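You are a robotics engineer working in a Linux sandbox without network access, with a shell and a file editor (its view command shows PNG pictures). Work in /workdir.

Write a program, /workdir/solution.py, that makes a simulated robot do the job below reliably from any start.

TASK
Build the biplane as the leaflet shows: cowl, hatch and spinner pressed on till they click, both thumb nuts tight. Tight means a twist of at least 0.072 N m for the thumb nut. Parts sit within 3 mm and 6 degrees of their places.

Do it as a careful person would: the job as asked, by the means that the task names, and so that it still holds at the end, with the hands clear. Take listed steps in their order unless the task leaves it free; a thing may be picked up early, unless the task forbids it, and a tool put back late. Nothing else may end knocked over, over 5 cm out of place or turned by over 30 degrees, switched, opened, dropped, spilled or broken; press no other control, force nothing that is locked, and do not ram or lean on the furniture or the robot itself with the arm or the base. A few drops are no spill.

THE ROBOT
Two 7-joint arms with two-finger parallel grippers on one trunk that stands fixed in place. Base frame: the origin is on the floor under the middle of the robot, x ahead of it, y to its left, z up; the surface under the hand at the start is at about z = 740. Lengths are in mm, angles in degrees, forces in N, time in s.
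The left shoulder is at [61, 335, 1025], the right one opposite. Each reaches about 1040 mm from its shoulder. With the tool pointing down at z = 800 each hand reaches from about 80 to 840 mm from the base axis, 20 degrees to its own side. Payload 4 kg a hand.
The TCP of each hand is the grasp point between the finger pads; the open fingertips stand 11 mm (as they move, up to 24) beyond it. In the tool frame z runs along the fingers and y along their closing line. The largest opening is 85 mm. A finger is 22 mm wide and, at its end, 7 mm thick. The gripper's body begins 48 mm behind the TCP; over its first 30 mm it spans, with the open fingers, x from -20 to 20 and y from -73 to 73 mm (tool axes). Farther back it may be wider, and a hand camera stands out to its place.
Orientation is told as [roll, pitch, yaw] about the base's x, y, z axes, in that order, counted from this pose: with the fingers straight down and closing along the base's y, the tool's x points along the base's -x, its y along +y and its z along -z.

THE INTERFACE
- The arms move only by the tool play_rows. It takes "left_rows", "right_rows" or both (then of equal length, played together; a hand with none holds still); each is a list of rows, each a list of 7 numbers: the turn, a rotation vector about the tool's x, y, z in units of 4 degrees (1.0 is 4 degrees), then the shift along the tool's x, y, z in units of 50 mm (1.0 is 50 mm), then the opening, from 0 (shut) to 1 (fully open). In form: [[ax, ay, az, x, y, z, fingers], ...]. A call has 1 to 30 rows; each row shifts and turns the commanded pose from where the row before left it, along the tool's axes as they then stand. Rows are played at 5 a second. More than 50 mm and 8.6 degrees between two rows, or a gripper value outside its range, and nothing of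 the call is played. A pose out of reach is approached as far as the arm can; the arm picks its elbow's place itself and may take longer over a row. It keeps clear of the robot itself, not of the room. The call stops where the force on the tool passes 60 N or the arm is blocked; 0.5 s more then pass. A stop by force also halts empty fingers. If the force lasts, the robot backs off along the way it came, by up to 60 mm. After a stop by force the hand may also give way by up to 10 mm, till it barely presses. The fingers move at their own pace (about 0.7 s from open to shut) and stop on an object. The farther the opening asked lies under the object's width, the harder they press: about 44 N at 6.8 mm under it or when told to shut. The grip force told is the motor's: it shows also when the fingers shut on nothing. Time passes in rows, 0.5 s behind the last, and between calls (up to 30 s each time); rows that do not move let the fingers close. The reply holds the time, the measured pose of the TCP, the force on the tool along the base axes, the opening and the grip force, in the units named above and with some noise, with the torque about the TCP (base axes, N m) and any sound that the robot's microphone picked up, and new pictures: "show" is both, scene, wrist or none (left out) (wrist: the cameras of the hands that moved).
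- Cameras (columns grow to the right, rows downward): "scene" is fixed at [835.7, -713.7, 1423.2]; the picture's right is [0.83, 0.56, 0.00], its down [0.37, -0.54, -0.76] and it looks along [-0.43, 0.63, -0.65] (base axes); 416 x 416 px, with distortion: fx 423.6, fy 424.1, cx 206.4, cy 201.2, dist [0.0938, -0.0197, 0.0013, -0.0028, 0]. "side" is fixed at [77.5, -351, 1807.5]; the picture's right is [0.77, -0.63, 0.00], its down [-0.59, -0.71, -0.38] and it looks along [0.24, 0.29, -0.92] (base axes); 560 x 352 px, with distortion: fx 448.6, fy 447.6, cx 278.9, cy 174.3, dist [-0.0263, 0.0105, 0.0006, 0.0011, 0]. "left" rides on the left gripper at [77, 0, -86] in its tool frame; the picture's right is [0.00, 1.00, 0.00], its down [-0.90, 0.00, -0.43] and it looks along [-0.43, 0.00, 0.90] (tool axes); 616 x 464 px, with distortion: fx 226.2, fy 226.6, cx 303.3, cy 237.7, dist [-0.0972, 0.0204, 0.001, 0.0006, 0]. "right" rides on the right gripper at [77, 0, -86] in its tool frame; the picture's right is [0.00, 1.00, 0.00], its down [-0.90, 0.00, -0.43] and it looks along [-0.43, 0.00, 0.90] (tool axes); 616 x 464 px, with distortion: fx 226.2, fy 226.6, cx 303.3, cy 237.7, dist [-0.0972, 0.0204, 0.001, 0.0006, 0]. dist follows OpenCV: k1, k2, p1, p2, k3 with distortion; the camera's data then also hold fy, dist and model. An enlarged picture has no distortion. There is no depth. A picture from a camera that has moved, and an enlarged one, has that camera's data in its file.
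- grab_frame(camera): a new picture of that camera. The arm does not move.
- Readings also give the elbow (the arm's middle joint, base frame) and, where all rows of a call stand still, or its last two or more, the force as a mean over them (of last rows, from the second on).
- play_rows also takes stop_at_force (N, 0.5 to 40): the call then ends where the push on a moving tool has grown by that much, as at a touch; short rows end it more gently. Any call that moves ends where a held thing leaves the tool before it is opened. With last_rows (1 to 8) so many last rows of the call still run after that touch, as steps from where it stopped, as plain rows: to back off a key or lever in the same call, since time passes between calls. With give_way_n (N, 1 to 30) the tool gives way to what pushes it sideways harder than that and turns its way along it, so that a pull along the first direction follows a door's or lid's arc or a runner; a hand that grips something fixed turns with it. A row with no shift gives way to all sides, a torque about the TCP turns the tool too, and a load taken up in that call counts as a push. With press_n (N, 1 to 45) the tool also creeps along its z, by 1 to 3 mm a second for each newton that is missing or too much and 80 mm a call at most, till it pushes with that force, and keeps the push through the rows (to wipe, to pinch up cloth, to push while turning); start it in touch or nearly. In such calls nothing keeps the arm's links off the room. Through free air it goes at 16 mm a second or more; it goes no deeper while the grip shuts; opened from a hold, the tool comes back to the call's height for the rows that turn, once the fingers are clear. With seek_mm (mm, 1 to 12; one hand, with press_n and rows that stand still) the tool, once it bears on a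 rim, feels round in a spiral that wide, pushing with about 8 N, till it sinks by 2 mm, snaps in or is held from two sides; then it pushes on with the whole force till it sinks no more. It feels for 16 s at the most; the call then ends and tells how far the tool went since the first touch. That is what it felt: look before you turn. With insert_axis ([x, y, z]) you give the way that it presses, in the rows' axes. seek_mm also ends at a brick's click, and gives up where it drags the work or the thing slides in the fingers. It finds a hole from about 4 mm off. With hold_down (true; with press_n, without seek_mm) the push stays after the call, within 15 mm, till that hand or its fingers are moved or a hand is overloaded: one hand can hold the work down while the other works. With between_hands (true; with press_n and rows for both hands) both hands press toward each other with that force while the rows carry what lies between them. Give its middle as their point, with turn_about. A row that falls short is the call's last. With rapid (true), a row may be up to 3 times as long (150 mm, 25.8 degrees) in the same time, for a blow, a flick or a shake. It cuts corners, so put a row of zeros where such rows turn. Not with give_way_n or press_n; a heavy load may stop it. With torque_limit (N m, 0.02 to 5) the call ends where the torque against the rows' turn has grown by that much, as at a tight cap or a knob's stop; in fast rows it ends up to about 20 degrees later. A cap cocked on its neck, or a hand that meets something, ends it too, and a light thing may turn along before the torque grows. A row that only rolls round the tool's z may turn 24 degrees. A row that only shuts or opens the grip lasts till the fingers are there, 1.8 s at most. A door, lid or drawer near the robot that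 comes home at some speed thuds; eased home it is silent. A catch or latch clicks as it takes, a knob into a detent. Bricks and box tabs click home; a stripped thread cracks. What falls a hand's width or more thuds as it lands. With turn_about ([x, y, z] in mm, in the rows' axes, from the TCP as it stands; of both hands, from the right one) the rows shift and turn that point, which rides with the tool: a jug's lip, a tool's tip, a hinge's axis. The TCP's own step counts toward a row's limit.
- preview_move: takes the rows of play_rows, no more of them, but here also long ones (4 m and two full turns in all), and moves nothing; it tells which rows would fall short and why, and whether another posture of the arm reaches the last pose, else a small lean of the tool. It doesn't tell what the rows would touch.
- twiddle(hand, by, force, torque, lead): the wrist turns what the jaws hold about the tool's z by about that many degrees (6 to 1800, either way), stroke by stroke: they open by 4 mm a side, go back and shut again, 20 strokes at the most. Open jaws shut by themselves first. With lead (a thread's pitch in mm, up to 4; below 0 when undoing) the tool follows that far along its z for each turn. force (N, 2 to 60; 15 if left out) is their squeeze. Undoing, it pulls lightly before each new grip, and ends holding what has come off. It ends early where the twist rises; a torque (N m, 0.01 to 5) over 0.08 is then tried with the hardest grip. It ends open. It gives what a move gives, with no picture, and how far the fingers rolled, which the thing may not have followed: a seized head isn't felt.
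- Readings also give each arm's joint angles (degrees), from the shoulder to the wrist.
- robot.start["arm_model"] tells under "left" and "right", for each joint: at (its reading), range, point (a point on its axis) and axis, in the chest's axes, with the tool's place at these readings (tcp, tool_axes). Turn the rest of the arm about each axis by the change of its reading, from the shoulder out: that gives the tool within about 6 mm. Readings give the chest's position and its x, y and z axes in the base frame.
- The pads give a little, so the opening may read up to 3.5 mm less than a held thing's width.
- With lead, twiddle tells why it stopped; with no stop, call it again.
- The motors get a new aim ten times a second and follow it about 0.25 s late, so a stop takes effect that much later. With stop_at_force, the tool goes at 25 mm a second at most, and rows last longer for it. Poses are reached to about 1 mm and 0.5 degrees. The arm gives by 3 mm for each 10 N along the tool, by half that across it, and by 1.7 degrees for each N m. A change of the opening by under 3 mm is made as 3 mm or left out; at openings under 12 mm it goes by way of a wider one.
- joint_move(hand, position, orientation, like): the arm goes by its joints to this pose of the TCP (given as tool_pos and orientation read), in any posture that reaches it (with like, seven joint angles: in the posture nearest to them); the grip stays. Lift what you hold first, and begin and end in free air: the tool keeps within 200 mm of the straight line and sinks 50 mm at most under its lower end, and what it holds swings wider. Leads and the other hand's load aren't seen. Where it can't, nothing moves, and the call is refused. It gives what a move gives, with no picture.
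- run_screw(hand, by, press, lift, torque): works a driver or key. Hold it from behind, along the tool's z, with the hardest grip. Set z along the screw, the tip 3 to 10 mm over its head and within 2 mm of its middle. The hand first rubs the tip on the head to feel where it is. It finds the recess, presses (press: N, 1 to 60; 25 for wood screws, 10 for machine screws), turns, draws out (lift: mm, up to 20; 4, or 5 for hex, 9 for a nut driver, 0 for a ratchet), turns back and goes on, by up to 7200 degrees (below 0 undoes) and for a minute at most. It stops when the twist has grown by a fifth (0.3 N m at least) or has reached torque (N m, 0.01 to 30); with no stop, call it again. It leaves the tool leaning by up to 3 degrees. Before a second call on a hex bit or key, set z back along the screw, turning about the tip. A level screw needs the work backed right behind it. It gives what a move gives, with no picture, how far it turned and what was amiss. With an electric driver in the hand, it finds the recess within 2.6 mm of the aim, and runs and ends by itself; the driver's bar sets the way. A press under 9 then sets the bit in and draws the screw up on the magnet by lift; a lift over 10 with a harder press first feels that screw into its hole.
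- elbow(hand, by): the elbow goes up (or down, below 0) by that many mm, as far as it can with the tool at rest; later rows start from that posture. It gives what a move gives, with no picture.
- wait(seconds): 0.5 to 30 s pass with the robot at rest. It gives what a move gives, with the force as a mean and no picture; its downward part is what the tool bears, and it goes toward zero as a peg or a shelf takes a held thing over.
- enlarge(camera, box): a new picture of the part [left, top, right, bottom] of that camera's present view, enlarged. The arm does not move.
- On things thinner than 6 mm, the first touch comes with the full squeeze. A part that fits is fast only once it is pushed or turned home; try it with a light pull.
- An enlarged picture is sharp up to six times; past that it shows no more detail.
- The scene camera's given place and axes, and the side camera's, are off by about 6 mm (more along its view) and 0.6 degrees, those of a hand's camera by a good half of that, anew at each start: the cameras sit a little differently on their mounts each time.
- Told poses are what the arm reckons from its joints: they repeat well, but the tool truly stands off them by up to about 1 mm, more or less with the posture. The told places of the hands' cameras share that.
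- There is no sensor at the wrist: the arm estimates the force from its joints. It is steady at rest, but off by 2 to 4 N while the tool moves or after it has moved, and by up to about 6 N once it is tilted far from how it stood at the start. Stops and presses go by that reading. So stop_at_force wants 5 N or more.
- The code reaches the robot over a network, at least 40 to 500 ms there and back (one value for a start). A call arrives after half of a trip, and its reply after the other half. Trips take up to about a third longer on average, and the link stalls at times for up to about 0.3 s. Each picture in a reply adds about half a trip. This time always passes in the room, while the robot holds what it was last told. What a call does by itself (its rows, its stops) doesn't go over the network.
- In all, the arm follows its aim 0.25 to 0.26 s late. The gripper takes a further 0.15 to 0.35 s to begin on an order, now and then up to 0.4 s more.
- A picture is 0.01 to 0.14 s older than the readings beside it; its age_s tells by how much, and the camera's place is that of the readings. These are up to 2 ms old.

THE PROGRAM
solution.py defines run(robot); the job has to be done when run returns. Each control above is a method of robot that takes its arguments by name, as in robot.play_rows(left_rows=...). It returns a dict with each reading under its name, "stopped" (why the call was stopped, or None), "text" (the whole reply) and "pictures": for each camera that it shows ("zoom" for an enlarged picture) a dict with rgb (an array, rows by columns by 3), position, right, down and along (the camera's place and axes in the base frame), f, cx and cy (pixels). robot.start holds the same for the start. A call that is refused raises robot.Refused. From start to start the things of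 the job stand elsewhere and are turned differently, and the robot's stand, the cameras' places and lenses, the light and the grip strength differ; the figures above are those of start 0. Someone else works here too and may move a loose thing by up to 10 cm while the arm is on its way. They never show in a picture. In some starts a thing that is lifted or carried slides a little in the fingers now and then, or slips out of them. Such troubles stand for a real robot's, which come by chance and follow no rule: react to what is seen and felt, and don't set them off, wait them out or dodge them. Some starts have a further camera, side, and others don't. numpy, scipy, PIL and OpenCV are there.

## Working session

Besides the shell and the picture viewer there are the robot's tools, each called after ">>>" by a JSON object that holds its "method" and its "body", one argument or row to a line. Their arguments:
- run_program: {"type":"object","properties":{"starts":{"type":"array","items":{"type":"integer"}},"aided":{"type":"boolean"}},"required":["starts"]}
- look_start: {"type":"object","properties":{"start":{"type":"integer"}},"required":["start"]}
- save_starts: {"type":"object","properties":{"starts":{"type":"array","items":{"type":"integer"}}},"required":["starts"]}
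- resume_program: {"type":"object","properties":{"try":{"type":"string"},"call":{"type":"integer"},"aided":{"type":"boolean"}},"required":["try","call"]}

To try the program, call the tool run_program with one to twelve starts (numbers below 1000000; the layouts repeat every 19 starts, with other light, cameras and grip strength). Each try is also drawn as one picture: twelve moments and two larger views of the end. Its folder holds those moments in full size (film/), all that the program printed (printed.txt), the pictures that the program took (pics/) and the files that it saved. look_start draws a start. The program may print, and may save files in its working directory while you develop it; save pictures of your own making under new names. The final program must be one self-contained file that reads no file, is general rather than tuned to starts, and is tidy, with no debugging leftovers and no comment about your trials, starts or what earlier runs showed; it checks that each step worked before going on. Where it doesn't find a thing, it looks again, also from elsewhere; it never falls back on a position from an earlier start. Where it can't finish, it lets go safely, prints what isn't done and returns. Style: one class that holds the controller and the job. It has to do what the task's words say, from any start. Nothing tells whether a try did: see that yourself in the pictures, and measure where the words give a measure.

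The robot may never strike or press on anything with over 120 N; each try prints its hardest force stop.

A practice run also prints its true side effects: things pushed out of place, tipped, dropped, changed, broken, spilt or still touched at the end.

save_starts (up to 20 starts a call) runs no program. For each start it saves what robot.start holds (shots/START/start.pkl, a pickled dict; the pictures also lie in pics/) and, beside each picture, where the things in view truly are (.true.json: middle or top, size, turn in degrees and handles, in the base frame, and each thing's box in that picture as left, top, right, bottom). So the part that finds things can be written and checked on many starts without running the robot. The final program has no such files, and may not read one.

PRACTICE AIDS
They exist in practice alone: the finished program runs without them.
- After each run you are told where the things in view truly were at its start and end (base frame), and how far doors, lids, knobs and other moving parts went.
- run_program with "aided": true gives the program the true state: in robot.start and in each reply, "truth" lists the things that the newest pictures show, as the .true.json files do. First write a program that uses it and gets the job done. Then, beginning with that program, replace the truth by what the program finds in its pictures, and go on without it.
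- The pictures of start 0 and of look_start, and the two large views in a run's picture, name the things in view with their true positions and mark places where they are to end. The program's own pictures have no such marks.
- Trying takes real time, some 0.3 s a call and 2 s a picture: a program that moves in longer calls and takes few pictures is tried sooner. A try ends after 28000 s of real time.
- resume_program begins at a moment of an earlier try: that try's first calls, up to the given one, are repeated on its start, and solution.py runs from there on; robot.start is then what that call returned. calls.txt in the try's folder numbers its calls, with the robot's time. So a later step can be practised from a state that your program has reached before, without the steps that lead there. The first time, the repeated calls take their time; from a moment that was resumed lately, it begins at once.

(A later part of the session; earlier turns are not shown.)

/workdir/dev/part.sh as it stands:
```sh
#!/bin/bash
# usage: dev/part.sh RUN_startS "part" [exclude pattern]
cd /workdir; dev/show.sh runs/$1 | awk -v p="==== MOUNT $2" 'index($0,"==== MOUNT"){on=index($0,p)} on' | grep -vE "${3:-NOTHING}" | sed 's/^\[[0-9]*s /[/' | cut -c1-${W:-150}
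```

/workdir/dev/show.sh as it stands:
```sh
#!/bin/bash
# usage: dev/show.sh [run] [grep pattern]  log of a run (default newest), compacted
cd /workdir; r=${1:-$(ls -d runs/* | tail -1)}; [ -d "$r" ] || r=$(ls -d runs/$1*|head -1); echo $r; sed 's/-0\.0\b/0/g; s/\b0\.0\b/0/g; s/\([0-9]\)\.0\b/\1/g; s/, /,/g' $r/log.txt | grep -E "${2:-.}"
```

>>> {"method": "run_program", "body": {
  "starts": [262,263,264,265,266,267,268,269,270,271,272,273]
}}

```text
start 262: the program ran to its end; ended at 1821 s after 822 calls; force stops 0; side effects: none; picture: runs/061_start262/film.png
truly, at the start (base frame, mm): lower wing middle [643.0, 331.0, 768.0], turned -90.0 degrees; lower wing middle [563.0, -261.0, 768.0], turned -90.0 degrees; wing strut middle [576.0, 170.0, 799.0], turned -90.0 degrees; wing strut middle [576.0, -100.0, 799.0], turned -90.0 degrees; upper wing middle [643.0, -205.0, 768.0], turned -90.0 degrees; tailplane middle [564.0, 340.0, 766.0], turned -90.0 degrees; tail fin middle [646.0, 214.0, 781.0], turned -90.0 degrees; micro receiver middle [339.0, 103.0, 762.0], turned -92.0 degrees; two-cell battery middle [355.0, -141.0, 764.0], turned 8.0 degrees; nose motor middle [437.0, 270.0, 768.0], turned -90.0 degrees; small propeller middle [459.0, 370.0, 782.0], turned -90.0 degrees; thumb nut middle [397.0, -292.0, 758.0], turned 141.0 degrees; thumb nut middle [488.0, -299.0, 758.0], turned 6.0 degrees; top cowl middle [384.0, 194.0, 761.0], turned 177.0 degrees; canopy hatch middle [509.0, -113.0, 766.0], turned 110.0 degrees; spinner cone middle [419.0, -305.0, 781.0], turned -90.0 degrees
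truly, at the end (base frame, mm): lower wing middle [484.0, 114.0, 779.0], turned -89.0 degrees; lower wing middle [486.0, -39.0, 780.0], turned -89.0 degrees; wing strut middle [479.0, 147.0, 822.0], turned -89.0 degrees; wing strut middle [482.0, -71.0, 823.0], turned -89.0 degrees; upper wing middle [485.0, 38.0, 868.0], turned -89.0 degrees; tailplane middle [643.0, 41.0, 815.0], turned -88.0 degrees; tail fin middle [649.0, 41.0, 835.0], turned -89.0 degrees; micro receiver middle [441.0, 38.0, 815.0], turned -89.0 degrees; two-cell battery middle [544.0, 39.0, 813.0], turned -89.0 degrees; nose motor middle [400.0, 37.0, 796.0], turned -89.0 degrees; small propeller middle [388.0, 36.0, 795.0], turned -89.0 degrees; thumb nut middle [479.0, 62.0, 879.0], turned 109.0 degrees; thumb nut middle [480.0, 14.0, 879.0], turned -49.0 degrees; top cowl middle [441.0, 37.0, 821.0], turned 91.0 degrees; canopy hatch middle [544.0, 39.0, 826.0], turned 91.0 degrees; spinner cone middle [375.0, 36.0, 796.0], turned -88.0 degrees
spinner: the spinner was dropped for a test
right wing: the right wing was dropped for a test
The biplane is built.

start 263: the program ran to its end; ended at 876 s after 470 calls; force stops 0; side effects: none; picture: runs/061_start263/film.png
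truly, at the start (base frame, mm): lower wing middle [643.0, 332.0, 768.0], turned -90.0 degrees; lower wing middle [563.0, -261.0, 768.0], turned -90.0 degrees; wing strut middle [576.0, 170.0, 799.0], turned -90.0 degrees; wing strut middle [576.0, -100.0, 799.0], turned -90.0 degrees; upper wing middle [643.0, -205.0, 768.0], turned -90.0 degrees; tailplane middle [564.0, 340.0, 766.0], turned -90.0 degrees; tail fin middle [645.0, 214.0, 781.0], turned -90.0 degrees; micro receiver middle [338.0, 10.0, 762.0], turned -142.0 degrees; two-cell battery middle [352.0, -146.0, 764.0], turned -29.0 degrees; nose motor middle [437.0, 270.0, 768.0], turned -90.0 degrees; small propeller middle [459.0, 370.0, 782.0], turned -90.0 degrees; thumb nut middle [345.0, -286.0, 758.0], turned 54.0 degrees; thumb nut middle [482.0, -251.0, 758.0], turned 41.0 degrees; top cowl middle [634.0, 144.0, 761.0], turned -1.0 degrees; canopy hatch middle [347.0, -211.0, 766.0], turned 14.0 degrees; spinner cone middle [419.0, -305.0, 781.0], turned -90.0 degrees
truly, at the end (base frame, mm): lower wing middle [643.0, 332.0, 768.0], turned -90.0 degrees; lower wing middle [563.0, -261.0, 768.0], turned -90.0 degrees; wing strut middle [576.0, 170.0, 799.0], turned -90.0 degrees; wing strut middle [576.0, -100.0, 799.0], turned -90.0 degrees; upper wing middle [643.0, -205.0, 768.0], turned -90.0 degrees; tailplane middle [655.0, -2.0, 773.0], turned 31.0 degrees; tail fin middle [646.0, 213.0, 781.0], turned -90.0 degrees; micro receiver middle [441.0, 36.0, 815.0], turned 90.0 degrees; two-cell battery middle [544.0, 36.0, 813.0], turned -90.0 degrees; nose motor middle [400.0, 36.0, 796.0], turned -90.0 degrees; small propeller middle [388.0, 36.0, 795.0], turned -90.0 degrees; thumb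 nut middle [345.0, -286.0, 758.0], turned 54.0 degrees; thumb nut middle [482.0, -251.0, 758.0], turned 41.0 degrees; top cowl middle [441.0, 36.0, 821.0], turned -90.0 degrees; canopy hatch middle [544.0, 36.0, 826.0], turned -90.0 degrees; spinner cone middle [375.0, 36.0, 795.0], turned -90.0 degrees
tailplane: the tailplane was dropped for a test
The tailplane is not to be found.
Not done: tailplane, fin, left wing, right wing, left strut, right strut, upper wing, left nut, right nut

start 264: the program ran to its end; ended at 1822 s after 779 calls; force stops 0; side effects: none; picture: runs/061_start264/film.png
truly, at the start (base frame, mm): lower wing middle [593.0, 281.0, 768.0], turned -90.0 degrees; lower wing middle [513.0, -311.0, 768.0], turned -90.0 degrees; wing strut middle [526.0, 120.0, 799.0], turned -90.0 degrees; wing strut middle [526.0, -150.0, 799.0], turned -90.0 degrees; upper wing middle [593.0, -255.0, 768.0], turned -90.0 degrees; tailplane middle [514.0, 290.0, 766.0], turned -90.0 degrees; tail fin middle [596.0, 164.0, 781.0], turned -90.0 degrees; micro receiver middle [356.0, -105.0, 762.0], turned 58.0 degrees; two-cell battery middle [382.0, -177.0, 764.0], turned -82.0 degrees; nose motor middle [387.0, 220.0, 768.0], turned -90.0 degrees; small propeller middle [409.0, 320.0, 782.0], turned -90.0 degrees; thumb nut middle [315.0, -376.0, 758.0], turned -162.0 degrees; thumb nut middle [338.0, -284.0, 758.0], turned 111.0 degrees; top cowl middle [296.0, -91.0, 761.0], turned 30.0 degrees; canopy hatch middle [308.0, -200.0, 766.0], turned -127.0 degrees; spinner cone middle [369.0, -355.0, 781.0], turned -90.0 degrees
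truly, at the end (base frame, mm): lower wing middle [434.0, 64.0, 779.0], turned -89.0 degrees; lower wing middle [436.0, -89.0, 780.0], turned -89.0 degrees; wing strut middle [429.0, 96.0, 822.0], turned -89.0 degrees; wing strut middle [432.0, -121.0, 823.0], turned -89.0 degrees; upper wing middle [435.0, -12.0, 868.0], turned -89.0 degrees; tailplane middle [593.0, -11.0, 815.0], turned -90.0 degrees; tail fin middle [598.0, -10.0, 835.0], turned -89.0 degrees; micro receiver middle [391.0, -13.0, 815.0], turned -89.0 degrees; two-cell battery middle [494.0, -11.0, 813.0], turned -89.0 degrees; nose motor middle [350.0, -13.0, 796.0], turned -89.0 degrees; small propeller middle [338.0, -13.0, 795.0], turned -89.0 degrees; thumb nut middle [430.0, -36.0, 879.0], turned -54.0 degrees; thumb nut middle [430.0, 12.0, 878.0], turned -97.0 degrees; top cowl middle [391.0, -13.0, 821.0], turned -89.0 degrees; canopy hatch middle [494.0, -12.0, 826.0], turned 91.0 degrees; spinner cone middle [325.0, -14.0, 795.0], turned -89.0 degrees
battery: the battery was dropped for a test
fin: the fin was dropped for a test
The biplane is built.

start 265: the program ran to its end; ended at 2045 s after 942 calls; force stops 0; side effects: none; picture: runs/061_start265/film.png
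truly, at the start (base frame, mm): lower wing middle [593.0, 282.0, 768.0], turned -90.0 degrees; lower wing middle [513.0, -311.0, 768.0], turned -90.0 degrees; wing strut middle [526.0, 120.0, 799.0], turned -90.0 degrees; wing strut middle [526.0, -150.0, 799.0], turned -90.0 degrees; upper wing middle [593.0, -255.0, 768.0], turned -90.0 degrees; tailplane middle [514.0, 290.0, 766.0], turned -90.0 degrees; tail fin middle [595.0, 164.0, 781.0], turned -90.0 degrees; micro receiver middle [458.0, 173.0, 762.0], turned -38.0 degrees; two-cell battery middle [505.0, -198.0, 764.0], turned -18.0 degrees; nose motor middle [387.0, 220.0, 768.0], turned -90.0 degrees; small propeller middle [409.0, 320.0, 782.0], turned -90.0 degrees; thumb nut middle [288.0, -223.0, 758.0], turned 57.0 degrees; thumb nut middle [439.0, -185.0, 758.0], turned 12.0 degrees; top cowl middle [531.0, 400.0, 759.0], turned 147.0 degrees; canopy hatch middle [348.0, -172.0, 766.0], turned -112.0 degrees; spinner cone middle [369.0, -355.0, 781.0], turned -90.0 degrees
truly, at the end (base frame, mm): lower wing middle [435.0, 59.0, 779.0], turned -91.0 degrees; lower wing middle [433.0, -94.0, 779.0], turned -90.0 degrees; wing strut middle [431.0, 91.0, 822.0], turned -91.0 degrees; wing strut middle [428.0, -126.0, 822.0], turned -91.0 degrees; upper wing middle [434.0, -18.0, 868.0], turned -91.0 degrees; tailplane middle [592.0, -18.0, 814.0], turned -91.0 degrees; tail fin middle [597.0, -18.0, 834.0], turned -90.0 degrees; micro receiver middle [390.0, -17.0, 815.0], turned -90.0 degrees; two-cell battery middle [493.0, -18.0, 813.0], turned -90.0 degrees; nose motor middle [349.0, -17.0, 796.0], turned -90.0 degrees; small propeller middle [337.0, -17.0, 795.0], turned -91.0 degrees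; thumb nut middle [429.0, 7.0, 878.0], turned 24.0 degrees; thumb nut middle [429.0, -41.0, 878.0], turned -33.0 degrees; top cowl middle [390.0, -17.0, 821.0], turned 90.0 degrees; canopy hatch middle [493.0, -18.0, 826.0], turned 90.0 degrees; spinner cone middle [324.0, -17.0, 795.0], turned -91.0 degrees
receiver: the receiver was dropped for a test
hatch: the hatch is not where it was
left strut: the left strut was dropped for a test
left nut: the left nut slipped out of the fingers
The biplane is built.

start 266: the program ran to its end; ended at 2145 s after 1025 calls; force stops 0; side effects: none; picture: runs/061_start266/film.png
truly, at the start (base frame, mm): lower wing middle [543.0, 232.0, 768.0], turned -90.0 degrees; lower wing middle [463.0, -361.0, 768.0], turned -90.0 degrees; wing strut middle [476.0, 70.0, 799.0], turned -90.0 degrees; wing strut middle [476.0, -200.0, 799.0], turned -90.0 degrees; upper wing middle [543.0, -305.0, 768.0], turned -90.0 degrees; tailplane middle [464.0, 240.0, 766.0], turned -90.0 degrees; tail fin middle [545.0, 114.0, 781.0], turned -90.0 degrees; micro receiver middle [249.0, 130.0, 762.0], turned 160.0 degrees; two-cell battery middle [358.0, -392.0, 764.0], turned -167.0 degrees; nose motor middle [337.0, 170.0, 768.0], turned -90.0 degrees; small propeller middle [359.0, 270.0, 782.0], turned -90.0 degrees; thumb nut middle [276.0, -262.0, 758.0], turned 121.0 degrees; thumb nut middle [285.0, -307.0, 758.0], turned 47.0 degrees; top cowl middle [555.0, 23.0, 761.0], turned -97.0 degrees; canopy hatch middle [378.0, -231.0, 766.0], turned -68.0 degrees; spinner cone middle [319.0, -405.0, 781.0], turned -90.0 degrees
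truly, at the end (base frame, mm): lower wing middle [384.0, 13.0, 779.0], turned -90.0 degrees; lower wing middle [385.0, -140.0, 779.0], turned -89.0 degrees; wing strut middle [379.0, 45.0, 822.0], turned -90.0 degrees; wing strut middle [380.0, -173.0, 822.0], turned -90.0 degrees; upper wing middle [384.0, -64.0, 868.0], turned -90.0 degrees; tailplane middle [542.0, -63.0, 814.0], turned -89.0 degrees; tail fin middle [548.0, -63.0, 834.0], turned -90.0 degrees; micro receiver middle [340.0, -64.0, 815.0], turned 90.0 degrees; two-cell battery middle [444.0, -63.0, 813.0], turned 90.0 degrees; nose motor middle [300.0, -63.0, 796.0], turned -90.0 degrees; small propeller middle [288.0, -63.0, 795.0], turned -90.0 degrees; thumb nut middle [379.0, -39.0, 878.0], turned -93.0 degrees; thumb nut middle [379.0, -87.0, 878.0], turned 163.0 degrees; top cowl middle [340.0, -63.0, 821.0], turned 90.0 degrees; canopy hatch middle [443.0, -63.0, 826.0], turned -90.0 degrees; spinner cone middle [275.0, -63.0, 795.0], turned -90.0 degrees
hatch: the hatch was dropped for a test
left nut: the left nut was dropped for a test
The biplane is built.

start 267: the program ran to its end; ended at 1868 s after 913 calls; force stops 0; side effects: none; picture: runs/061_start267/film.png
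truly, at the start (base frame, mm): lower wing middle [593.0, 282.0, 768.0], turned -90.0 degrees; lower wing middle [513.0, -311.0, 768.0], turned -90.0 degrees; wing strut middle [526.0, 120.0, 799.0], turned -90.0 degrees; wing strut middle [526.0, -150.0, 799.0], turned -90.0 degrees; upper wing middle [593.0, -255.0, 768.0], turned -90.0 degrees; tailplane middle [514.0, 290.0, 766.0], turned -90.0 degrees; tail fin middle [595.0, 164.0, 781.0], turned -90.0 degrees; micro receiver middle [367.0, 322.0, 762.0], turned -94.0 degrees; two-cell battery middle [310.0, -184.0, 764.0], turned -42.0 degrees; nose motor middle [387.0, 220.0, 768.0], turned -90.0 degrees; small propeller middle [409.0, 320.0, 782.0], turned -90.0 degrees; thumb nut middle [458.0, -301.0, 758.0], turned 127.0 degrees; thumb nut middle [408.0, -364.0, 758.0], turned 174.0 degrees; top cowl middle [347.0, -110.0, 761.0], turned 33.0 degrees; canopy hatch middle [389.0, -184.0, 766.0], turned -116.0 degrees; spinner cone middle [369.0, -355.0, 781.0], turned -90.0 degrees
truly, at the end (base frame, mm): lower wing middle [434.0, 63.0, 779.0], turned -90.0 degrees; lower wing middle [436.0, -91.0, 780.0], turned -89.0 degrees; wing strut middle [429.0, 95.0, 822.0], turned -90.0 degrees; wing strut middle [431.0, -123.0, 823.0], turned -90.0 degrees; upper wing middle [436.0, -14.0, 868.0], turned -90.0 degrees; tailplane middle [593.0, -13.0, 815.0], turned -90.0 degrees; tail fin middle [599.0, -13.0, 835.0], turned -90.0 degrees; micro receiver middle [391.0, -15.0, 815.0], turned 90.0 degrees; two-cell battery middle [494.0, -13.0, 813.0], turned -89.0 degrees; nose motor middle [350.0, -15.0, 796.0], turned -90.0 degrees; small propeller middle [338.0, -15.0, 795.0], turned -90.0 degrees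; thumb nut middle [430.0, -38.0, 879.0], turned -114.0 degrees; thumb nut middle [430.0, 10.0, 878.0], turned 6.0 degrees; top cowl middle [391.0, -14.0, 821.0], turned 91.0 degrees; canopy hatch middle [494.0, -14.0, 826.0], turned 90.0 degrees; spinner cone middle [325.0, -15.0, 795.0], turned -90.0 degrees
cowl: the cowl was dropped for a test
left wing: the left wing was dropped for a test
The biplane is built.

start 268: the program ran to its end; ended at 1551 s after 790 calls; force stops 0; side effects: none; picture: runs/061_start268/film.png
truly, at the start (base frame, mm): lower wing middle [593.0, 232.0, 768.0], turned -90.0 degrees; lower wing middle [513.0, -361.0, 768.0], turned -90.0 degrees; wing strut middle [526.0, 70.0, 799.0], turned -90.0 degrees; wing strut middle [526.0, -200.0, 799.0], turned -90.0 degrees; upper wing middle [593.0, -305.0, 768.0], turned -90.0 degrees; tailplane middle [514.0, 240.0, 766.0], turned -90.0 degrees; tail fin middle [595.0, 114.0, 781.0], turned -90.0 degrees; micro receiver middle [464.0, 243.0, 762.0], turned -99.0 degrees; two-cell battery middle [445.0, -238.0, 764.0], turned 111.0 degrees; nose motor middle [387.0, 170.0, 768.0], turned -90.0 degrees; small propeller middle [409.0, 270.0, 782.0], turned -90.0 degrees; thumb nut middle [500.0, -244.0, 758.0], turned 62.0 degrees; thumb nut middle [295.0, -221.0, 758.0], turned 51.0 degrees; top cowl middle [525.0, 143.0, 761.0], turned -97.0 degrees; canopy hatch middle [326.0, -342.0, 766.0], turned -170.0 degrees; spinner cone middle [369.0, -405.0, 781.0], turned -90.0 degrees
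truly, at the end (base frame, mm): lower wing middle [593.0, 232.0, 768.0], turned -90.0 degrees; lower wing middle [513.0, -361.0, 768.0], turned -90.0 degrees; wing strut middle [526.0, 70.0, 799.0], turned -90.0 degrees; wing strut middle [526.0, -200.0, 799.0], turned -90.0 degrees; upper wing middle [593.0, -305.0, 768.0], turned -90.0 degrees; tailplane middle [514.0, 240.0, 766.0], turned -90.0 degrees; tail fin middle [595.0, 114.0, 781.0], turned -90.0 degrees; micro receiver middle [390.0, -66.0, 815.0], turned 90.0 degrees; two-cell battery middle [493.0, -66.0, 813.0], turned -90.0 degrees; nose motor middle [570.0, -377.0, 103.0], turned 81.0 degrees; small propeller middle [409.0, 270.0, 782.0], turned -90.0 degrees; thumb nut middle [500.0, -244.0, 758.0], turned 62.0 degrees; thumb nut middle [295.0, -221.0, 758.0], turned 51.0 degrees; top cowl middle [390.0, -66.0, 821.0], turned 90.0 degrees; canopy hatch middle [493.0, -65.0, 826.0], turned -90.0 degrees; spinner cone middle [368.0, -405.0, 781.0], turned -90.0 degrees
battery: the battery slipped out of the fingers
battery: the fuselage is not to be seen in its place
receiver: the receiver slipped out of the fingers
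hatch: the hatch slipped out of the fingers
motor: the motor was dropped for a test
The motor is not to be found.
Not done: motor, propeller, spinner, tailplane, fin, left wing, right wing, left strut, right strut, upper wing, left nut, right nut

start 269: the program ran to its end; ended at 1807 s after 941 calls; force stops 0; side effects: none; picture: runs/061_start269/film.png
truly, at the start (base frame, mm): lower wing middle [593.0, 332.0, 768.0], turned -90.0 degrees; lower wing middle [513.0, -261.0, 768.0], turned -90.0 degrees; wing strut middle [526.0, 170.0, 799.0], turned -90.0 degrees; wing strut middle [526.0, -100.0, 799.0], turned -90.0 degrees; upper wing middle [593.0, -205.0, 768.0], turned -90.0 degrees; tailplane middle [514.0, 340.0, 766.0], turned -90.0 degrees; tail fin middle [595.0, 214.0, 781.0], turned -90.0 degrees; micro receiver middle [367.0, 323.0, 762.0], turned 7.0 degrees; two-cell battery middle [466.0, -109.0, 764.0], turned -52.0 degrees; nose motor middle [387.0, 270.0, 768.0], turned -90.0 degrees; small propeller middle [409.0, 370.0, 782.0], turned -90.0 degrees; thumb nut middle [332.0, -195.0, 758.0], turned -56.0 degrees; thumb nut middle [369.0, -325.0, 758.0], turned 12.0 degrees; top cowl middle [330.0, 90.0, 761.0], turned -98.0 degrees; canopy hatch middle [393.0, -157.0, 766.0], turned -158.0 degrees; spinner cone middle [369.0, -305.0, 781.0], turned -90.0 degrees
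truly, at the end (base frame, mm): lower wing middle [434.0, 114.0, 779.0], turned -90.0 degrees; lower wing middle [436.0, -39.0, 780.0], turned -90.0 degrees; wing strut middle [429.0, 147.0, 822.0], turned -90.0 degrees; wing strut middle [431.0, -71.0, 823.0], turned -90.0 degrees; upper wing middle [435.0, 38.0, 868.0], turned -90.0 degrees; tailplane middle [593.0, 39.0, 814.0], turned -90.0 degrees; tail fin middle [598.0, 39.0, 834.0], turned -90.0 degrees; micro receiver middle [391.0, 38.0, 815.0], turned -89.0 degrees; two-cell battery middle [494.0, 38.0, 813.0], turned -90.0 degrees; nose motor middle [350.0, 37.0, 796.0], turned -90.0 degrees; small propeller middle [338.0, 37.0, 795.0], turned 91.0 degrees; thumb nut middle [430.0, 62.0, 878.0], turned -75.0 degrees; thumb nut middle [430.0, 14.0, 879.0], turned -101.0 degrees; top cowl middle [391.0, 37.0, 821.0], turned -89.0 degrees; canopy hatch middle [494.0, 38.0, 826.0], turned 91.0 degrees; spinner cone middle [325.0, 37.0, 795.0], turned -89.0 degrees
receiver: the fingers missed the receiver
hatch: the hatch slipped out of the fingers
propeller: the propeller slipped out of the fingers
right nut: the right nut was dropped for a test
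The biplane is built.

start 270: the program ran to its end; ended at 1823 s after 978 calls; force stops 0; side effects: none; picture: runs/061_start270/film.png
truly, at the start (base frame, mm): lower wing middle [593.0, 432.0, 768.0], turned -90.0 degrees; lower wing middle [513.0, -161.0, 768.0], turned -90.0 degrees; wing strut middle [526.0, 270.0, 799.0], turned -90.0 degrees; wing strut middle [526.0, 0.0, 799.0], turned -90.0 degrees; upper wing middle [593.0, -105.0, 768.0], turned -90.0 degrees; tailplane middle [514.0, 440.0, 766.0], turned -90.0 degrees; tail fin middle [595.0, 314.0, 781.0], turned -90.0 degrees; micro receiver middle [279.0, 226.0, 762.0], turned -15.0 degrees; two-cell battery middle [423.0, -78.0, 764.0], turned 139.0 degrees; nose motor middle [387.0, 370.0, 768.0], turned -90.0 degrees; small propeller middle [409.0, 470.0, 782.0], turned -90.0 degrees; thumb nut middle [252.0, -63.0, 746.0], turned 169.0 degrees; thumb nut middle [469.0, -48.0, 758.0], turned -7.0 degrees; top cowl middle [447.0, 533.0, 761.0], turned -117.0 degrees; canopy hatch middle [317.0, -166.0, 766.0], turned 100.0 degrees; spinner cone middle [369.0, -205.0, 781.0], turned -90.0 degrees
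truly, at the end (base frame, mm): lower wing middle [433.0, 214.0, 780.0], turned -89.0 degrees; lower wing middle [435.0, 61.0, 779.0], turned -90.0 degrees; wing strut middle [427.0, 246.0, 822.0], turned -89.0 degrees; wing strut middle [430.0, 29.0, 822.0], turned -89.0 degrees; upper wing middle [434.0, 138.0, 868.0], turned -89.0 degrees; tailplane middle [592.0, 138.0, 814.0], turned -90.0 degrees; tail fin middle [597.0, 138.0, 834.0], turned -90.0 degrees; micro receiver middle [389.0, 137.0, 815.0], turned -90.0 degrees; two-cell battery middle [492.0, 138.0, 813.0], turned 90.0 degrees; nose motor middle [349.0, 137.0, 796.0], turned -90.0 degrees; small propeller middle [337.0, 137.0, 795.0], turned -89.0 degrees; thumb nut middle [388.0, -102.0, 758.0], turned 172.0 degrees; thumb nut middle [429.0, 161.0, 879.0], turned -20.0 degrees; top cowl middle [390.0, 137.0, 821.0], turned 91.0 degrees; canopy hatch middle [493.0, 138.0, 826.0], turned 90.0 degrees; spinner cone middle [324.0, 137.0, 795.0], turned -90.0 degrees
spinner: the spinner was dropped for a test
right wing: the right wing was dropped for a test
right nut: the fingers missed the right nut
right nut: the fingers missed the right nut
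right nut: the right nut slipped out of the fingers
The right nut is not to be found.
Not done: right nut

start 271: the program ran to its end; ended at 843 s after 484 calls; force stops 0; side effects: none; picture: runs/061_start271/film.png
truly, at the start (base frame, mm): lower wing middle [543.0, 332.0, 768.0], turned -90.0 degrees; lower wing middle [463.0, -261.0, 768.0], turned -90.0 degrees; wing strut middle [476.0, 170.0, 799.0], turned -90.0 degrees; wing strut middle [476.0, -100.0, 799.0], turned -90.0 degrees; upper wing middle [543.0, -205.0, 768.0], turned -90.0 degrees; tailplane middle [464.0, 340.0, 766.0], turned -90.0 degrees; tail fin middle [545.0, 214.0, 781.0], turned -90.0 degrees; micro receiver middle [246.0, 133.0, 762.0], turned -151.0 degrees; two-cell battery middle [348.0, -123.0, 764.0], turned -121.0 degrees; nose motor middle [337.0, 270.0, 768.0], turned -90.0 degrees; small propeller middle [359.0, 370.0, 782.0], turned -90.0 degrees; thumb nut middle [297.0, -298.0, 758.0], turned -140.0 degrees; thumb nut middle [253.0, -305.0, 758.0], turned 144.0 degrees; top cowl middle [274.0, 286.0, 761.0], turned 4.0 degrees; canopy hatch middle [248.0, -225.0, 766.0], turned -142.0 degrees; spinner cone middle [319.0, -305.0, 781.0], turned -90.0 degrees
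truly, at the end (base frame, mm): lower wing middle [543.0, 332.0, 768.0], turned -90.0 degrees; lower wing middle [463.0, -261.0, 768.0], turned -90.0 degrees; wing strut middle [476.0, 170.0, 799.0], turned -90.0 degrees; wing strut middle [476.0, -100.0, 799.0], turned -90.0 degrees; upper wing middle [543.0, -205.0, 768.0], turned -90.0 degrees; tailplane middle [506.0, 29.0, 815.0], turned -90.0 degrees; tail fin middle [546.0, 214.0, 781.0], turned -90.0 degrees; micro receiver middle [342.0, 36.0, 816.0], turned 90.0 degrees; two-cell battery middle [445.0, 36.0, 813.0], turned 90.0 degrees; nose motor middle [301.0, 36.0, 797.0], turned -90.0 degrees; small propeller middle [289.0, 36.0, 796.0], turned -89.0 degrees; thumb nut middle [297.0, -298.0, 758.0], turned -140.0 degrees; thumb nut middle [253.0, -305.0, 758.0], turned 144.0 degrees; top cowl middle [342.0, 36.0, 822.0], turned -90.0 degrees; canopy hatch middle [445.0, 36.0, 826.0], turned 90.0 degrees; spinner cone middle [276.0, 36.0, 796.0], turned -90.0 degrees
tailplane: the tailplane was dropped for a test
tailplane: no hand can get at the tailplane
tailplane: no hand can get at the tailplane
tailplane: no hand can get at the tailplane
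The tailplane is not to be found.
Not done: tailplane, fin, left wing, right wing, left strut, right strut, upper wing, left nut, right nut

start 272: the program ran to its end; ended at 1952 s after 981 calls; force stops 0; side effects: none; picture: runs/061_start272/film.png
truly, at the start (base frame, mm): lower wing middle [643.0, 332.0, 768.0], turned -90.0 degrees; lower wing middle [563.0, -261.0, 768.0], turned -90.0 degrees; wing strut middle [576.0, 170.0, 799.0], turned -90.0 degrees; wing strut middle [576.0, -100.0, 799.0], turned -90.0 degrees; upper wing middle [643.0, -205.0, 768.0], turned -90.0 degrees; tailplane middle [564.0, 340.0, 766.0], turned -90.0 degrees; tail fin middle [645.0, 214.0, 781.0], turned -90.0 degrees; micro receiver middle [484.0, 351.0, 762.0], turned -180.0 degrees; two-cell battery middle [495.0, -244.0, 764.0], turned 165.0 degrees; nose motor middle [437.0, 270.0, 768.0], turned -90.0 degrees; small propeller middle [459.0, 370.0, 782.0], turned -90.0 degrees; thumb nut middle [531.0, -132.0, 758.0], turned 178.0 degrees; thumb nut middle [577.0, -146.0, 758.0], turned 142.0 degrees; top cowl middle [338.0, -45.0, 761.0], turned 53.0 degrees; canopy hatch middle [366.0, -197.0, 766.0], turned -116.0 degrees; spinner cone middle [419.0, -305.0, 781.0], turned -90.0 degrees
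truly, at the end (base frame, mm): lower wing middle [483.0, 114.0, 779.0], turned -89.0 degrees; lower wing middle [486.0, -39.0, 779.0], turned -89.0 degrees; wing strut middle [478.0, 146.0, 822.0], turned -89.0 degrees; wing strut middle [481.0, -71.0, 822.0], turned -89.0 degrees; upper wing middle [485.0, 37.0, 868.0], turned -89.0 degrees; tailplane middle [643.0, 39.0, 814.0], turned -89.0 degrees; tail fin middle [648.0, 39.0, 834.0], turned -89.0 degrees; micro receiver middle [441.0, 36.0, 815.0], turned 91.0 degrees; two-cell battery middle [544.0, 38.0, 813.0], turned 91.0 degrees; nose motor middle [400.0, 37.0, 796.0], turned -89.0 degrees; small propeller middle [388.0, 37.0, 795.0], turned -81.0 degrees; thumb nut middle [479.0, 61.0, 878.0], turned 146.0 degrees; thumb nut middle [480.0, 13.0, 878.0], turned 76.0 degrees; top cowl middle [440.0, 37.0, 821.0], turned -90.0 degrees; canopy hatch middle [543.0, 38.0, 826.0], turned 90.0 degrees; spinner cone middle [375.0, 37.0, 795.0], turned 116.0 degrees
battery: the battery was dropped for a test
spinner: the spinner is not where it was
fin: the fin was dropped for a test
The biplane is built.

start 273: the program ran to its end; ended at 1785 s after 1040 calls; force stops 0; side effects: none; picture: runs/061_start273/film.png
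truly, at the start (base frame, mm): lower wing middle [593.0, 382.0, 768.0], turned -90.0 degrees; lower wing middle [513.0, -211.0, 768.0], turned -90.0 degrees; wing strut middle [526.0, 220.0, 799.0], turned -90.0 degrees; wing strut middle [526.0, -50.0, 799.0], turned -90.0 degrees; upper wing middle [593.0, -155.0, 768.0], turned -90.0 degrees; tailplane middle [514.0, 390.0, 766.0], turned -90.0 degrees; tail fin middle [595.0, 264.0, 781.0], turned -90.0 degrees; micro receiver middle [325.0, 185.0, 762.0], turned -71.0 degrees; two-cell battery middle [302.0, -80.0, 764.0], turned -29.0 degrees; nose motor middle [387.0, 320.0, 768.0], turned -90.0 degrees; small propeller middle [409.0, 420.0, 782.0], turned -90.0 degrees; thumb nut middle [299.0, -235.0, 758.0], turned -162.0 degrees; thumb nut middle [676.0, -175.0, 746.0], turned -81.0 degrees; top cowl middle [436.0, 500.0, 760.0], turned -30.0 degrees; canopy hatch middle [319.0, -184.0, 766.0], turned -97.0 degrees; spinner cone middle [369.0, -255.0, 781.0], turned -90.0 degrees
truly, at the end (base frame, mm): lower wing middle [435.0, 163.0, 779.0], turned -90.0 degrees; lower wing middle [434.0, 10.0, 779.0], turned -91.0 degrees; wing strut middle [430.0, 195.0, 822.0], turned -90.0 degrees; wing strut middle [428.0, -22.0, 822.0], turned -90.0 degrees; upper wing middle [435.0, 86.0, 868.0], turned -90.0 degrees; tailplane middle [592.0, 86.0, 814.0], turned -90.0 degrees; tail fin middle [597.0, 87.0, 834.0], turned -90.0 degrees; micro receiver middle [390.0, 86.0, 815.0], turned -90.0 degrees; two-cell battery middle [493.0, 87.0, 813.0], turned -90.0 degrees; nose motor middle [349.0, 86.0, 796.0], turned -90.0 degrees; small propeller middle [338.0, 86.0, 795.0], turned -90.0 degrees; thumb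 nut middle [429.0, 111.0, 878.0], turned 162.0 degrees; thumb nut middle [389.0, -155.0, 758.0], turned 28.0 degrees; top cowl middle [390.0, 87.0, 821.0], turned 90.0 degrees; canopy hatch middle [493.0, 87.0, 826.0], turned 90.0 degrees; spinner cone middle [324.0, 86.0, 795.0], turned -90.0 degrees
receiver: the receiver was dropped for a test
left strut: the left strut was dropped for a test
left strut: the arm did not get to the plane
The right nut is not to be found.
Not done: right nut
```

```bash
cd /workdir && for s in 263 268 270 271 273; do echo "== $s"; grep "CHECKPOINT" runs/061_start$s/log.txt | tail -2 | cut -c1-100; done; echo; W=160 dev/part.sh 061_start263 "tailplane" | grep -v "fit[0-9]* \(easel\|fusel\)" | head -30; W=160 dev/part.sh 061_start271 "tailplane" | grep -v "fit[0-9]* \(easel\|fusel\)" | head -30
```

```text
== 263
[607s c380] CHECKPOINT before tailplane call 380 real 491 cpu 43
[876s c470] CHECKPOINT end call 470 real 1710 cpu 673
== 268
[939s c477] CHECKPOINT before motor call 477 real 830 cpu 135
[1550s c790] CHECKPOINT end call 790 real 1198 cpu 187
== 270
[1451s c800] CHECKPOINT before right nut call 800 real 1399 cpu 142
[1823s c978] CHECKPOINT end call 978 real 1682 cpu 232
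== 271
[592s c398] CHECKPOINT before tailplane call 398 real 492 cpu 43
[843s c484] CHECKPOINT end call 484 real 1762 cpu 749
== 273
[1642s c984] CHECKPOINT before right nut call 984 real 1568 cpu 190
[1784s c1040] CHECKPOINT end call 1040 real 1678 cpu 216

[c380] ==== MOUNT tailplane
[c385] PLAN tailplane left grip [15,0,1,0,0,90] gap 16 from [70.5,305,12,0,0,0] lean 0 to [149.5,1.8,60,0,0,0.1] 1.6s
[c388] fit94 tailplane 0.95 doubt 0.10 d [-0.7,1.8,0.5,0,0,-0.3]
[c391] fingers left 0 -> 42.1 22.1
[c393] carry tailplane [114,114,92] 0.2s
[c396] watch True [123,-164,199] [0.1,-21.8,90.4]
[c399] fit98 tailplane 0.98 doubt 0.08 d [0.6,0,-1.8,0.2,0.5,-0.2]
[c400] DROPPED tailplane row 1 at [164,3,98]
[c400] !! TROUBLE tailplane RuntimeError('the tailplane was dropped for a test')
[c401] fingers left 60.8 -> 60.8 0.1
[c415] PLANE [1,1.8,0,0,0,-0.5] True
[c423] rec111 tailplane 0.95 [142.4,1.4,70.4,0.6,16.7,0.1] awk 34 24.3s
[c423] NO PLAN tailplane 3.6s
[c423] NO PLAN tailplane 0.0s
[c423] NUDGE tailplane
[c428] nudged True
[c439] rec112 tailplane 0.96 [142.8,-47.7,6.8,86,-56.4,86.2] awk 150 3.4s
[c439] NO PLAN tailplane 0.0s
[c439] NO PLAN tailplane 0.0s
[c441] NO PLAN tailplane 0.0s
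[c441] NO PLAN tailplane 0.0s
[c441] NUDGE tailplane
[c451] nudged True
[c459] rec113 tailplane 0.95 [142.7,-47.6,6.7,86,-56.4,86.1] awk 150 3.7s
[c459] NO PLAN tailplane 0.0s
[c459] NO PLAN tailplane 0.0s
[c461] NO PLAN tailplane 0.0s
[c461] NO PLAN tailplane 0.0s
[c461] NUDGE tailplane
[c466] nudged True
[c398] ==== MOUNT tailplane
[c403] PLAN tailplane left grip [15,0,1,0,0,90] gap 16 from [70.5,305,12,0,0,0] lean 0 to [148.9,1.5,60,0,0,0.3] 1.6s
[c406] fit104 tailplane 0.93 doubt 0.10 d [-1.9,1.2,0.5,0.1,0,0]
[c409] fingers left 0 -> 42.3 24.3
[c411] carry tailplane [114,114,92] 0.2s
[c412] DROPPED tailplane row 9 at [121,2,115]
[c412] !! TROUBLE tailplane RuntimeError('the tailplane was dropped for a test')
[c413] fingers left 60.9 -> 60.9 0.1
[c425] PLANE [1.5,0.7,0,0,0,0.1] True
[c433] rec117 tailplane 0.91 [111.2,-5.9,61.7,0,-0.4,0.2] awk 1 20.7s
[c433] NO PLAN tailplane 4.3s
[c433] NO PLAN tailplane 0.0s
[c433] NUDGE tailplane
[c433] nudged False
[c433] !! TROUBLE tailplane RuntimeError('no hand can get at the tailplane')
[c444] PLANE [1.5,0.6,0,0,0,0.1] True
[c452] rec130 tailplane 0.92 [111.3,-5.5,61.1,0.2,-0.6,0.3] awk 1 15.6s
[c452] NO PLAN tailplane 4.0s
[c452] NO PLAN tailplane 0.0s
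[c452] NUDGE tailplane
[c452] nudged False
[c452] !! TROUBLE tailplane RuntimeError('no hand can get at the tailplane')
[c463] PLANE [1.4,0.7,0,0,0,0.1] True
[c471] rec143 tailplane 0.92 [111.3,-5.7,61.3,0.2,-0.4,0.3] awk 1 18.5s
[c471] NO PLAN tailplane 3.9s
[c471] NO PLAN tailplane 0.0s
[c471] NUDGE tailplane
[c471] nudged False
[c471] !! TROUBLE tailplane RuntimeError('no hand can get at the tailplane')
[c482] PLANE [1.5,0.9,0,0,0,0.1] True
```

```bash
cd /workdir && W=160 dev/part.sh 061_start272 "spinner" | grep -v "fit[0-9]* \(easel\|fusel\)" | head -40; W=160 dev/part.sh 061_start268 "motor" | grep -v "fit[0-9]* \(easel\|fusel\)" | head -12
```

```text
[c373] ==== MOUNT spinner
[c378] PLAN spinner right grip [-12,0,-6,0,0,0] gap 16 from [-52.2,-340,30,0,-3.5,0] lean 4 to [-95.8,0,44,0,0,0.2] 0.7s
[c381] fit123 spinner 1.00 doubt 0.22 d [1.1,-0.4,0,0,0,0.4]
[c384] fingers right 0 -> 16 38.3
[c384] way out [-18,0,0]
[c387] carry spinner [57,71,36] 0.6s
[c391] watch True [-53,149,148] [0.1,-22.2,-115]
[c394] fit124 motor 0.97 doubt 0.47 d [0.6,0,0.1,0,0,0]
[c394] fit125 motor 0.95 doubt 0.87 d [0.1,-0.2,-0.2,0,0,-0.1]
[c394] fit126 motor 0.96 doubt 0.79 d [-0.5,0,-0.2,0,-0.1,0]
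[c394] fit127 spinner 0.59 doubt 0.16 d [5.3,-0.1,1,0,0.1,0]
[c394] fit128 spinner 0.55 doubt 0.20 d [5.7,-0.2,0.9,0,-1.4,0]
[c394] fit129 spinner 0.61 doubt 0.15 d [-0.2,0,0.2,0,0.2,0]
[c394] fit130 spinner 0.59 doubt 0.20 d [5.8,0.5,1.6,0,3.9,-0.1]
[c394] fit131 spinner 0.67 doubt 0.18 d [-0.2,0.1,0.1,0,0.1,0]
[c394] fit132 spinner 0.76 doubt 0.17 d [3.1,0.1,0.5,0,7.4,0]
[c394] fit133 spinner 0.78 doubt 0.14 d [0,0,0,0,0,0]
[c394] fit134 spinner 0.61 doubt 0.19 d [2.6,-0.4,1.2,0,-9.3,0.1]
[c394] fit135 spinner 0.63 doubt 0.18 d [0,-0.1,0,0,-0.2,0]
[c394] fit136 spinner 0.80 doubt 0.20 d [2.8,0.1,0.3,0,-6.3,0]
[c394] fit137 spinner 0.78 doubt 0.16 d [0.1,0,0,0,-0.4,0]
[c395] feed clearance -0.42
[c402] push stopped left [10.3,-0.9,-0.5] dF [0,0,0] w 15.6
[c403] wiggle 1.6 [1,-0.9,0.1] [-1,1,0]
[c405] push stopped left [8.4,-1.1,0.2] dF [0,0,-1] w 15.6
[c406] wiggle 1.6 [0.3,-0.8,0.1] [0,0,0]
[c408] push stopped left [7.6,-0.6,-1.1] dF [1,0,0] w 15.6
[c414] fit138 motor 0.78 doubt 0.49 d [2.3,-1.5,0.2,0,0,0]
[c414] fit139 motor 0.95 doubt 0.91 d [0.7,-2,0.5,0,0,-0.1]
[c414] fit140 motor 0.92 doubt 0.81 d [-1.6,-0.5,0.5,0,0,0]
[c414] fit141 spinner 0.78 doubt 0.16 d [-0.6,0,1,0,-1.7,0]
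[c414] fit142 spinner 0.75 doubt 0.17 d [-0.8,0,1.2,0,-1.6,0]
[c414] fit143 spinner 0.76 doubt 0.16 d [0.1,0,-0.1,0,-0.5,0]
[c414] fit144 spinner 0.71 doubt 0.22 d [0,0,1.2,0,6.2,0]
[c414] fit145 spinner 0.70 doubt 0.18 d [0,0,0,0,0.1,0]
[c414] fit146 spinner 0.68 doubt 0.22 d [-1.5,0,1.1,0,-10.4,-0.1]
[c414] fit147 spinner 0.69 doubt 0.19 d [0.1,0,0,0,-0.3,0]
[c414] fit148 spinner 0.65 doubt 0.20 d [2,0.3,0.6,0,2.2,0]
[c414] fit149 spinner 0.70 doubt 0.16 d [0,0,0.1,0,-0.1,0]
[c414] fit150 spinner 0.61 doubt 0.36 d [-3.2,-0.2,-3.1,0,-0.3,0]
[c477] ==== MOUNT motor
[c481] PLAN motor left grip [-21,0,-6,0,0,0] gap 16 from [-20.8,235,16,0,0,0] lean 0 to [-56.8,-1.1,44,0,0,0] 0.9s
[c484] fit96 motor 0.94 doubt 0.18 d [0,-0.1,0.1,0,0,0]
[c487] fingers left 0 -> 22.1 31.5
[c489] carry motor [42,177,92] 0.1s
   c490 play_rows {'heard': 'thud,thud'}
[c490] DROPPED motor row 7 at [-47,-1,183]
[c490] !! TROUBLE motor RuntimeError('the motor was dropped for a test')
[c502] PLANE [-0.2,-1,0,0,0,0.2] True
[c514] cand103 motor [[-188,49],[-188,106]]
[c534] rec104 motor 0.23 [-214,25.4,9.2,-55.4,59,-100.8] awk 124 6.9s
[c543] rec105 motor 0.28 [-215.1,121.6,12.1,-88.9,-126.1,-65.7] awk 76 12.7s
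```

```bash
cd /workdir && grep -n "def tailplane_shape" -A14 src/a_geom.py; ls runs/061_start263/*Rtail*.jpg runs/061_start271/*Rtail*.jpg; python3 dev/mont.py /tmp/m.jpg 3 0.6 runs/061_start263/f111_Rtailplane_0.jpg runs/061_start263/f112_Rtailplane_0.jpg runs/061_start263/f112_Rtailplane_1.jpg runs/061_start271/f117_Rtailplane_0.jpg runs/061_start271/f117_Rtailplane_1.jpg runs/061_start272/film/11_*.png
```

```text
323:def tailplane_shape():
324-    half = [(-6, 14), (3.2, 49.2), (5.5, 53.2), (12, 57.6), (18, 58), (27.7, 57.7), (33.4, 52.8),
325-            (36, 48.4)]
326-    outline = half + [(x, -y) for x, y in half[::-1]]
327-    edges = [mirrored(line([(5, y, 5), (34, y, 5)])) for y in (36, 46)]
328-    for z in (0, 5):
329-        edges += [line([(x, y, z) for x, y in outline], True), mirrored(circle((0, 8, z), 2.5, count=12)),
330-                  rect(6.6, 29.4, -2.3, 2.3, z)]
331-    return shape(edges, [], [prism(outline, 2, 0, 5)], "yellow red | gold grey")
332-
333-
334-def fin_shape():
335-    blade = [(-15.6, 0), (-17.8, 1.2), (-18.5, 3.1), (0.8, 43.1), (8, 47.8), (17, 47.8), (24.2, 37.7),
336-             (25.1, 14.2), (22.4, 1.8), (20.2, 0)]
337-    tab = [(11, 0), (11, -9.5), (9.5, -11), (-9.5, -11), (-11, -9.5), (-11, 0)]
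runs/061_start263/f111_Rtailplane_0.jpg
runs/061_start263/f111_Rtailplane_1.jpg
runs/061_start263/f112_Rtailplane_0.jpg
runs/061_start263/f112_Rtailplane_1.jpg
runs/061_start263/f113_Rtailplane_0.jpg
runs/061_start263/f113_Rtailplane_1.jpg
runs/061_start271/f117_Rtailplane_0.jpg
runs/061_start271/f117_Rtailplane_1.jpg
runs/061_start271/f130_Rtailplane_0.jpg
runs/061_start271/f130_Rtailplane_1.jpg
runs/061_start271/f143_Rtailplane_0.jpg
runs/061_start271/f143_Rtailplane_1.jpg
```

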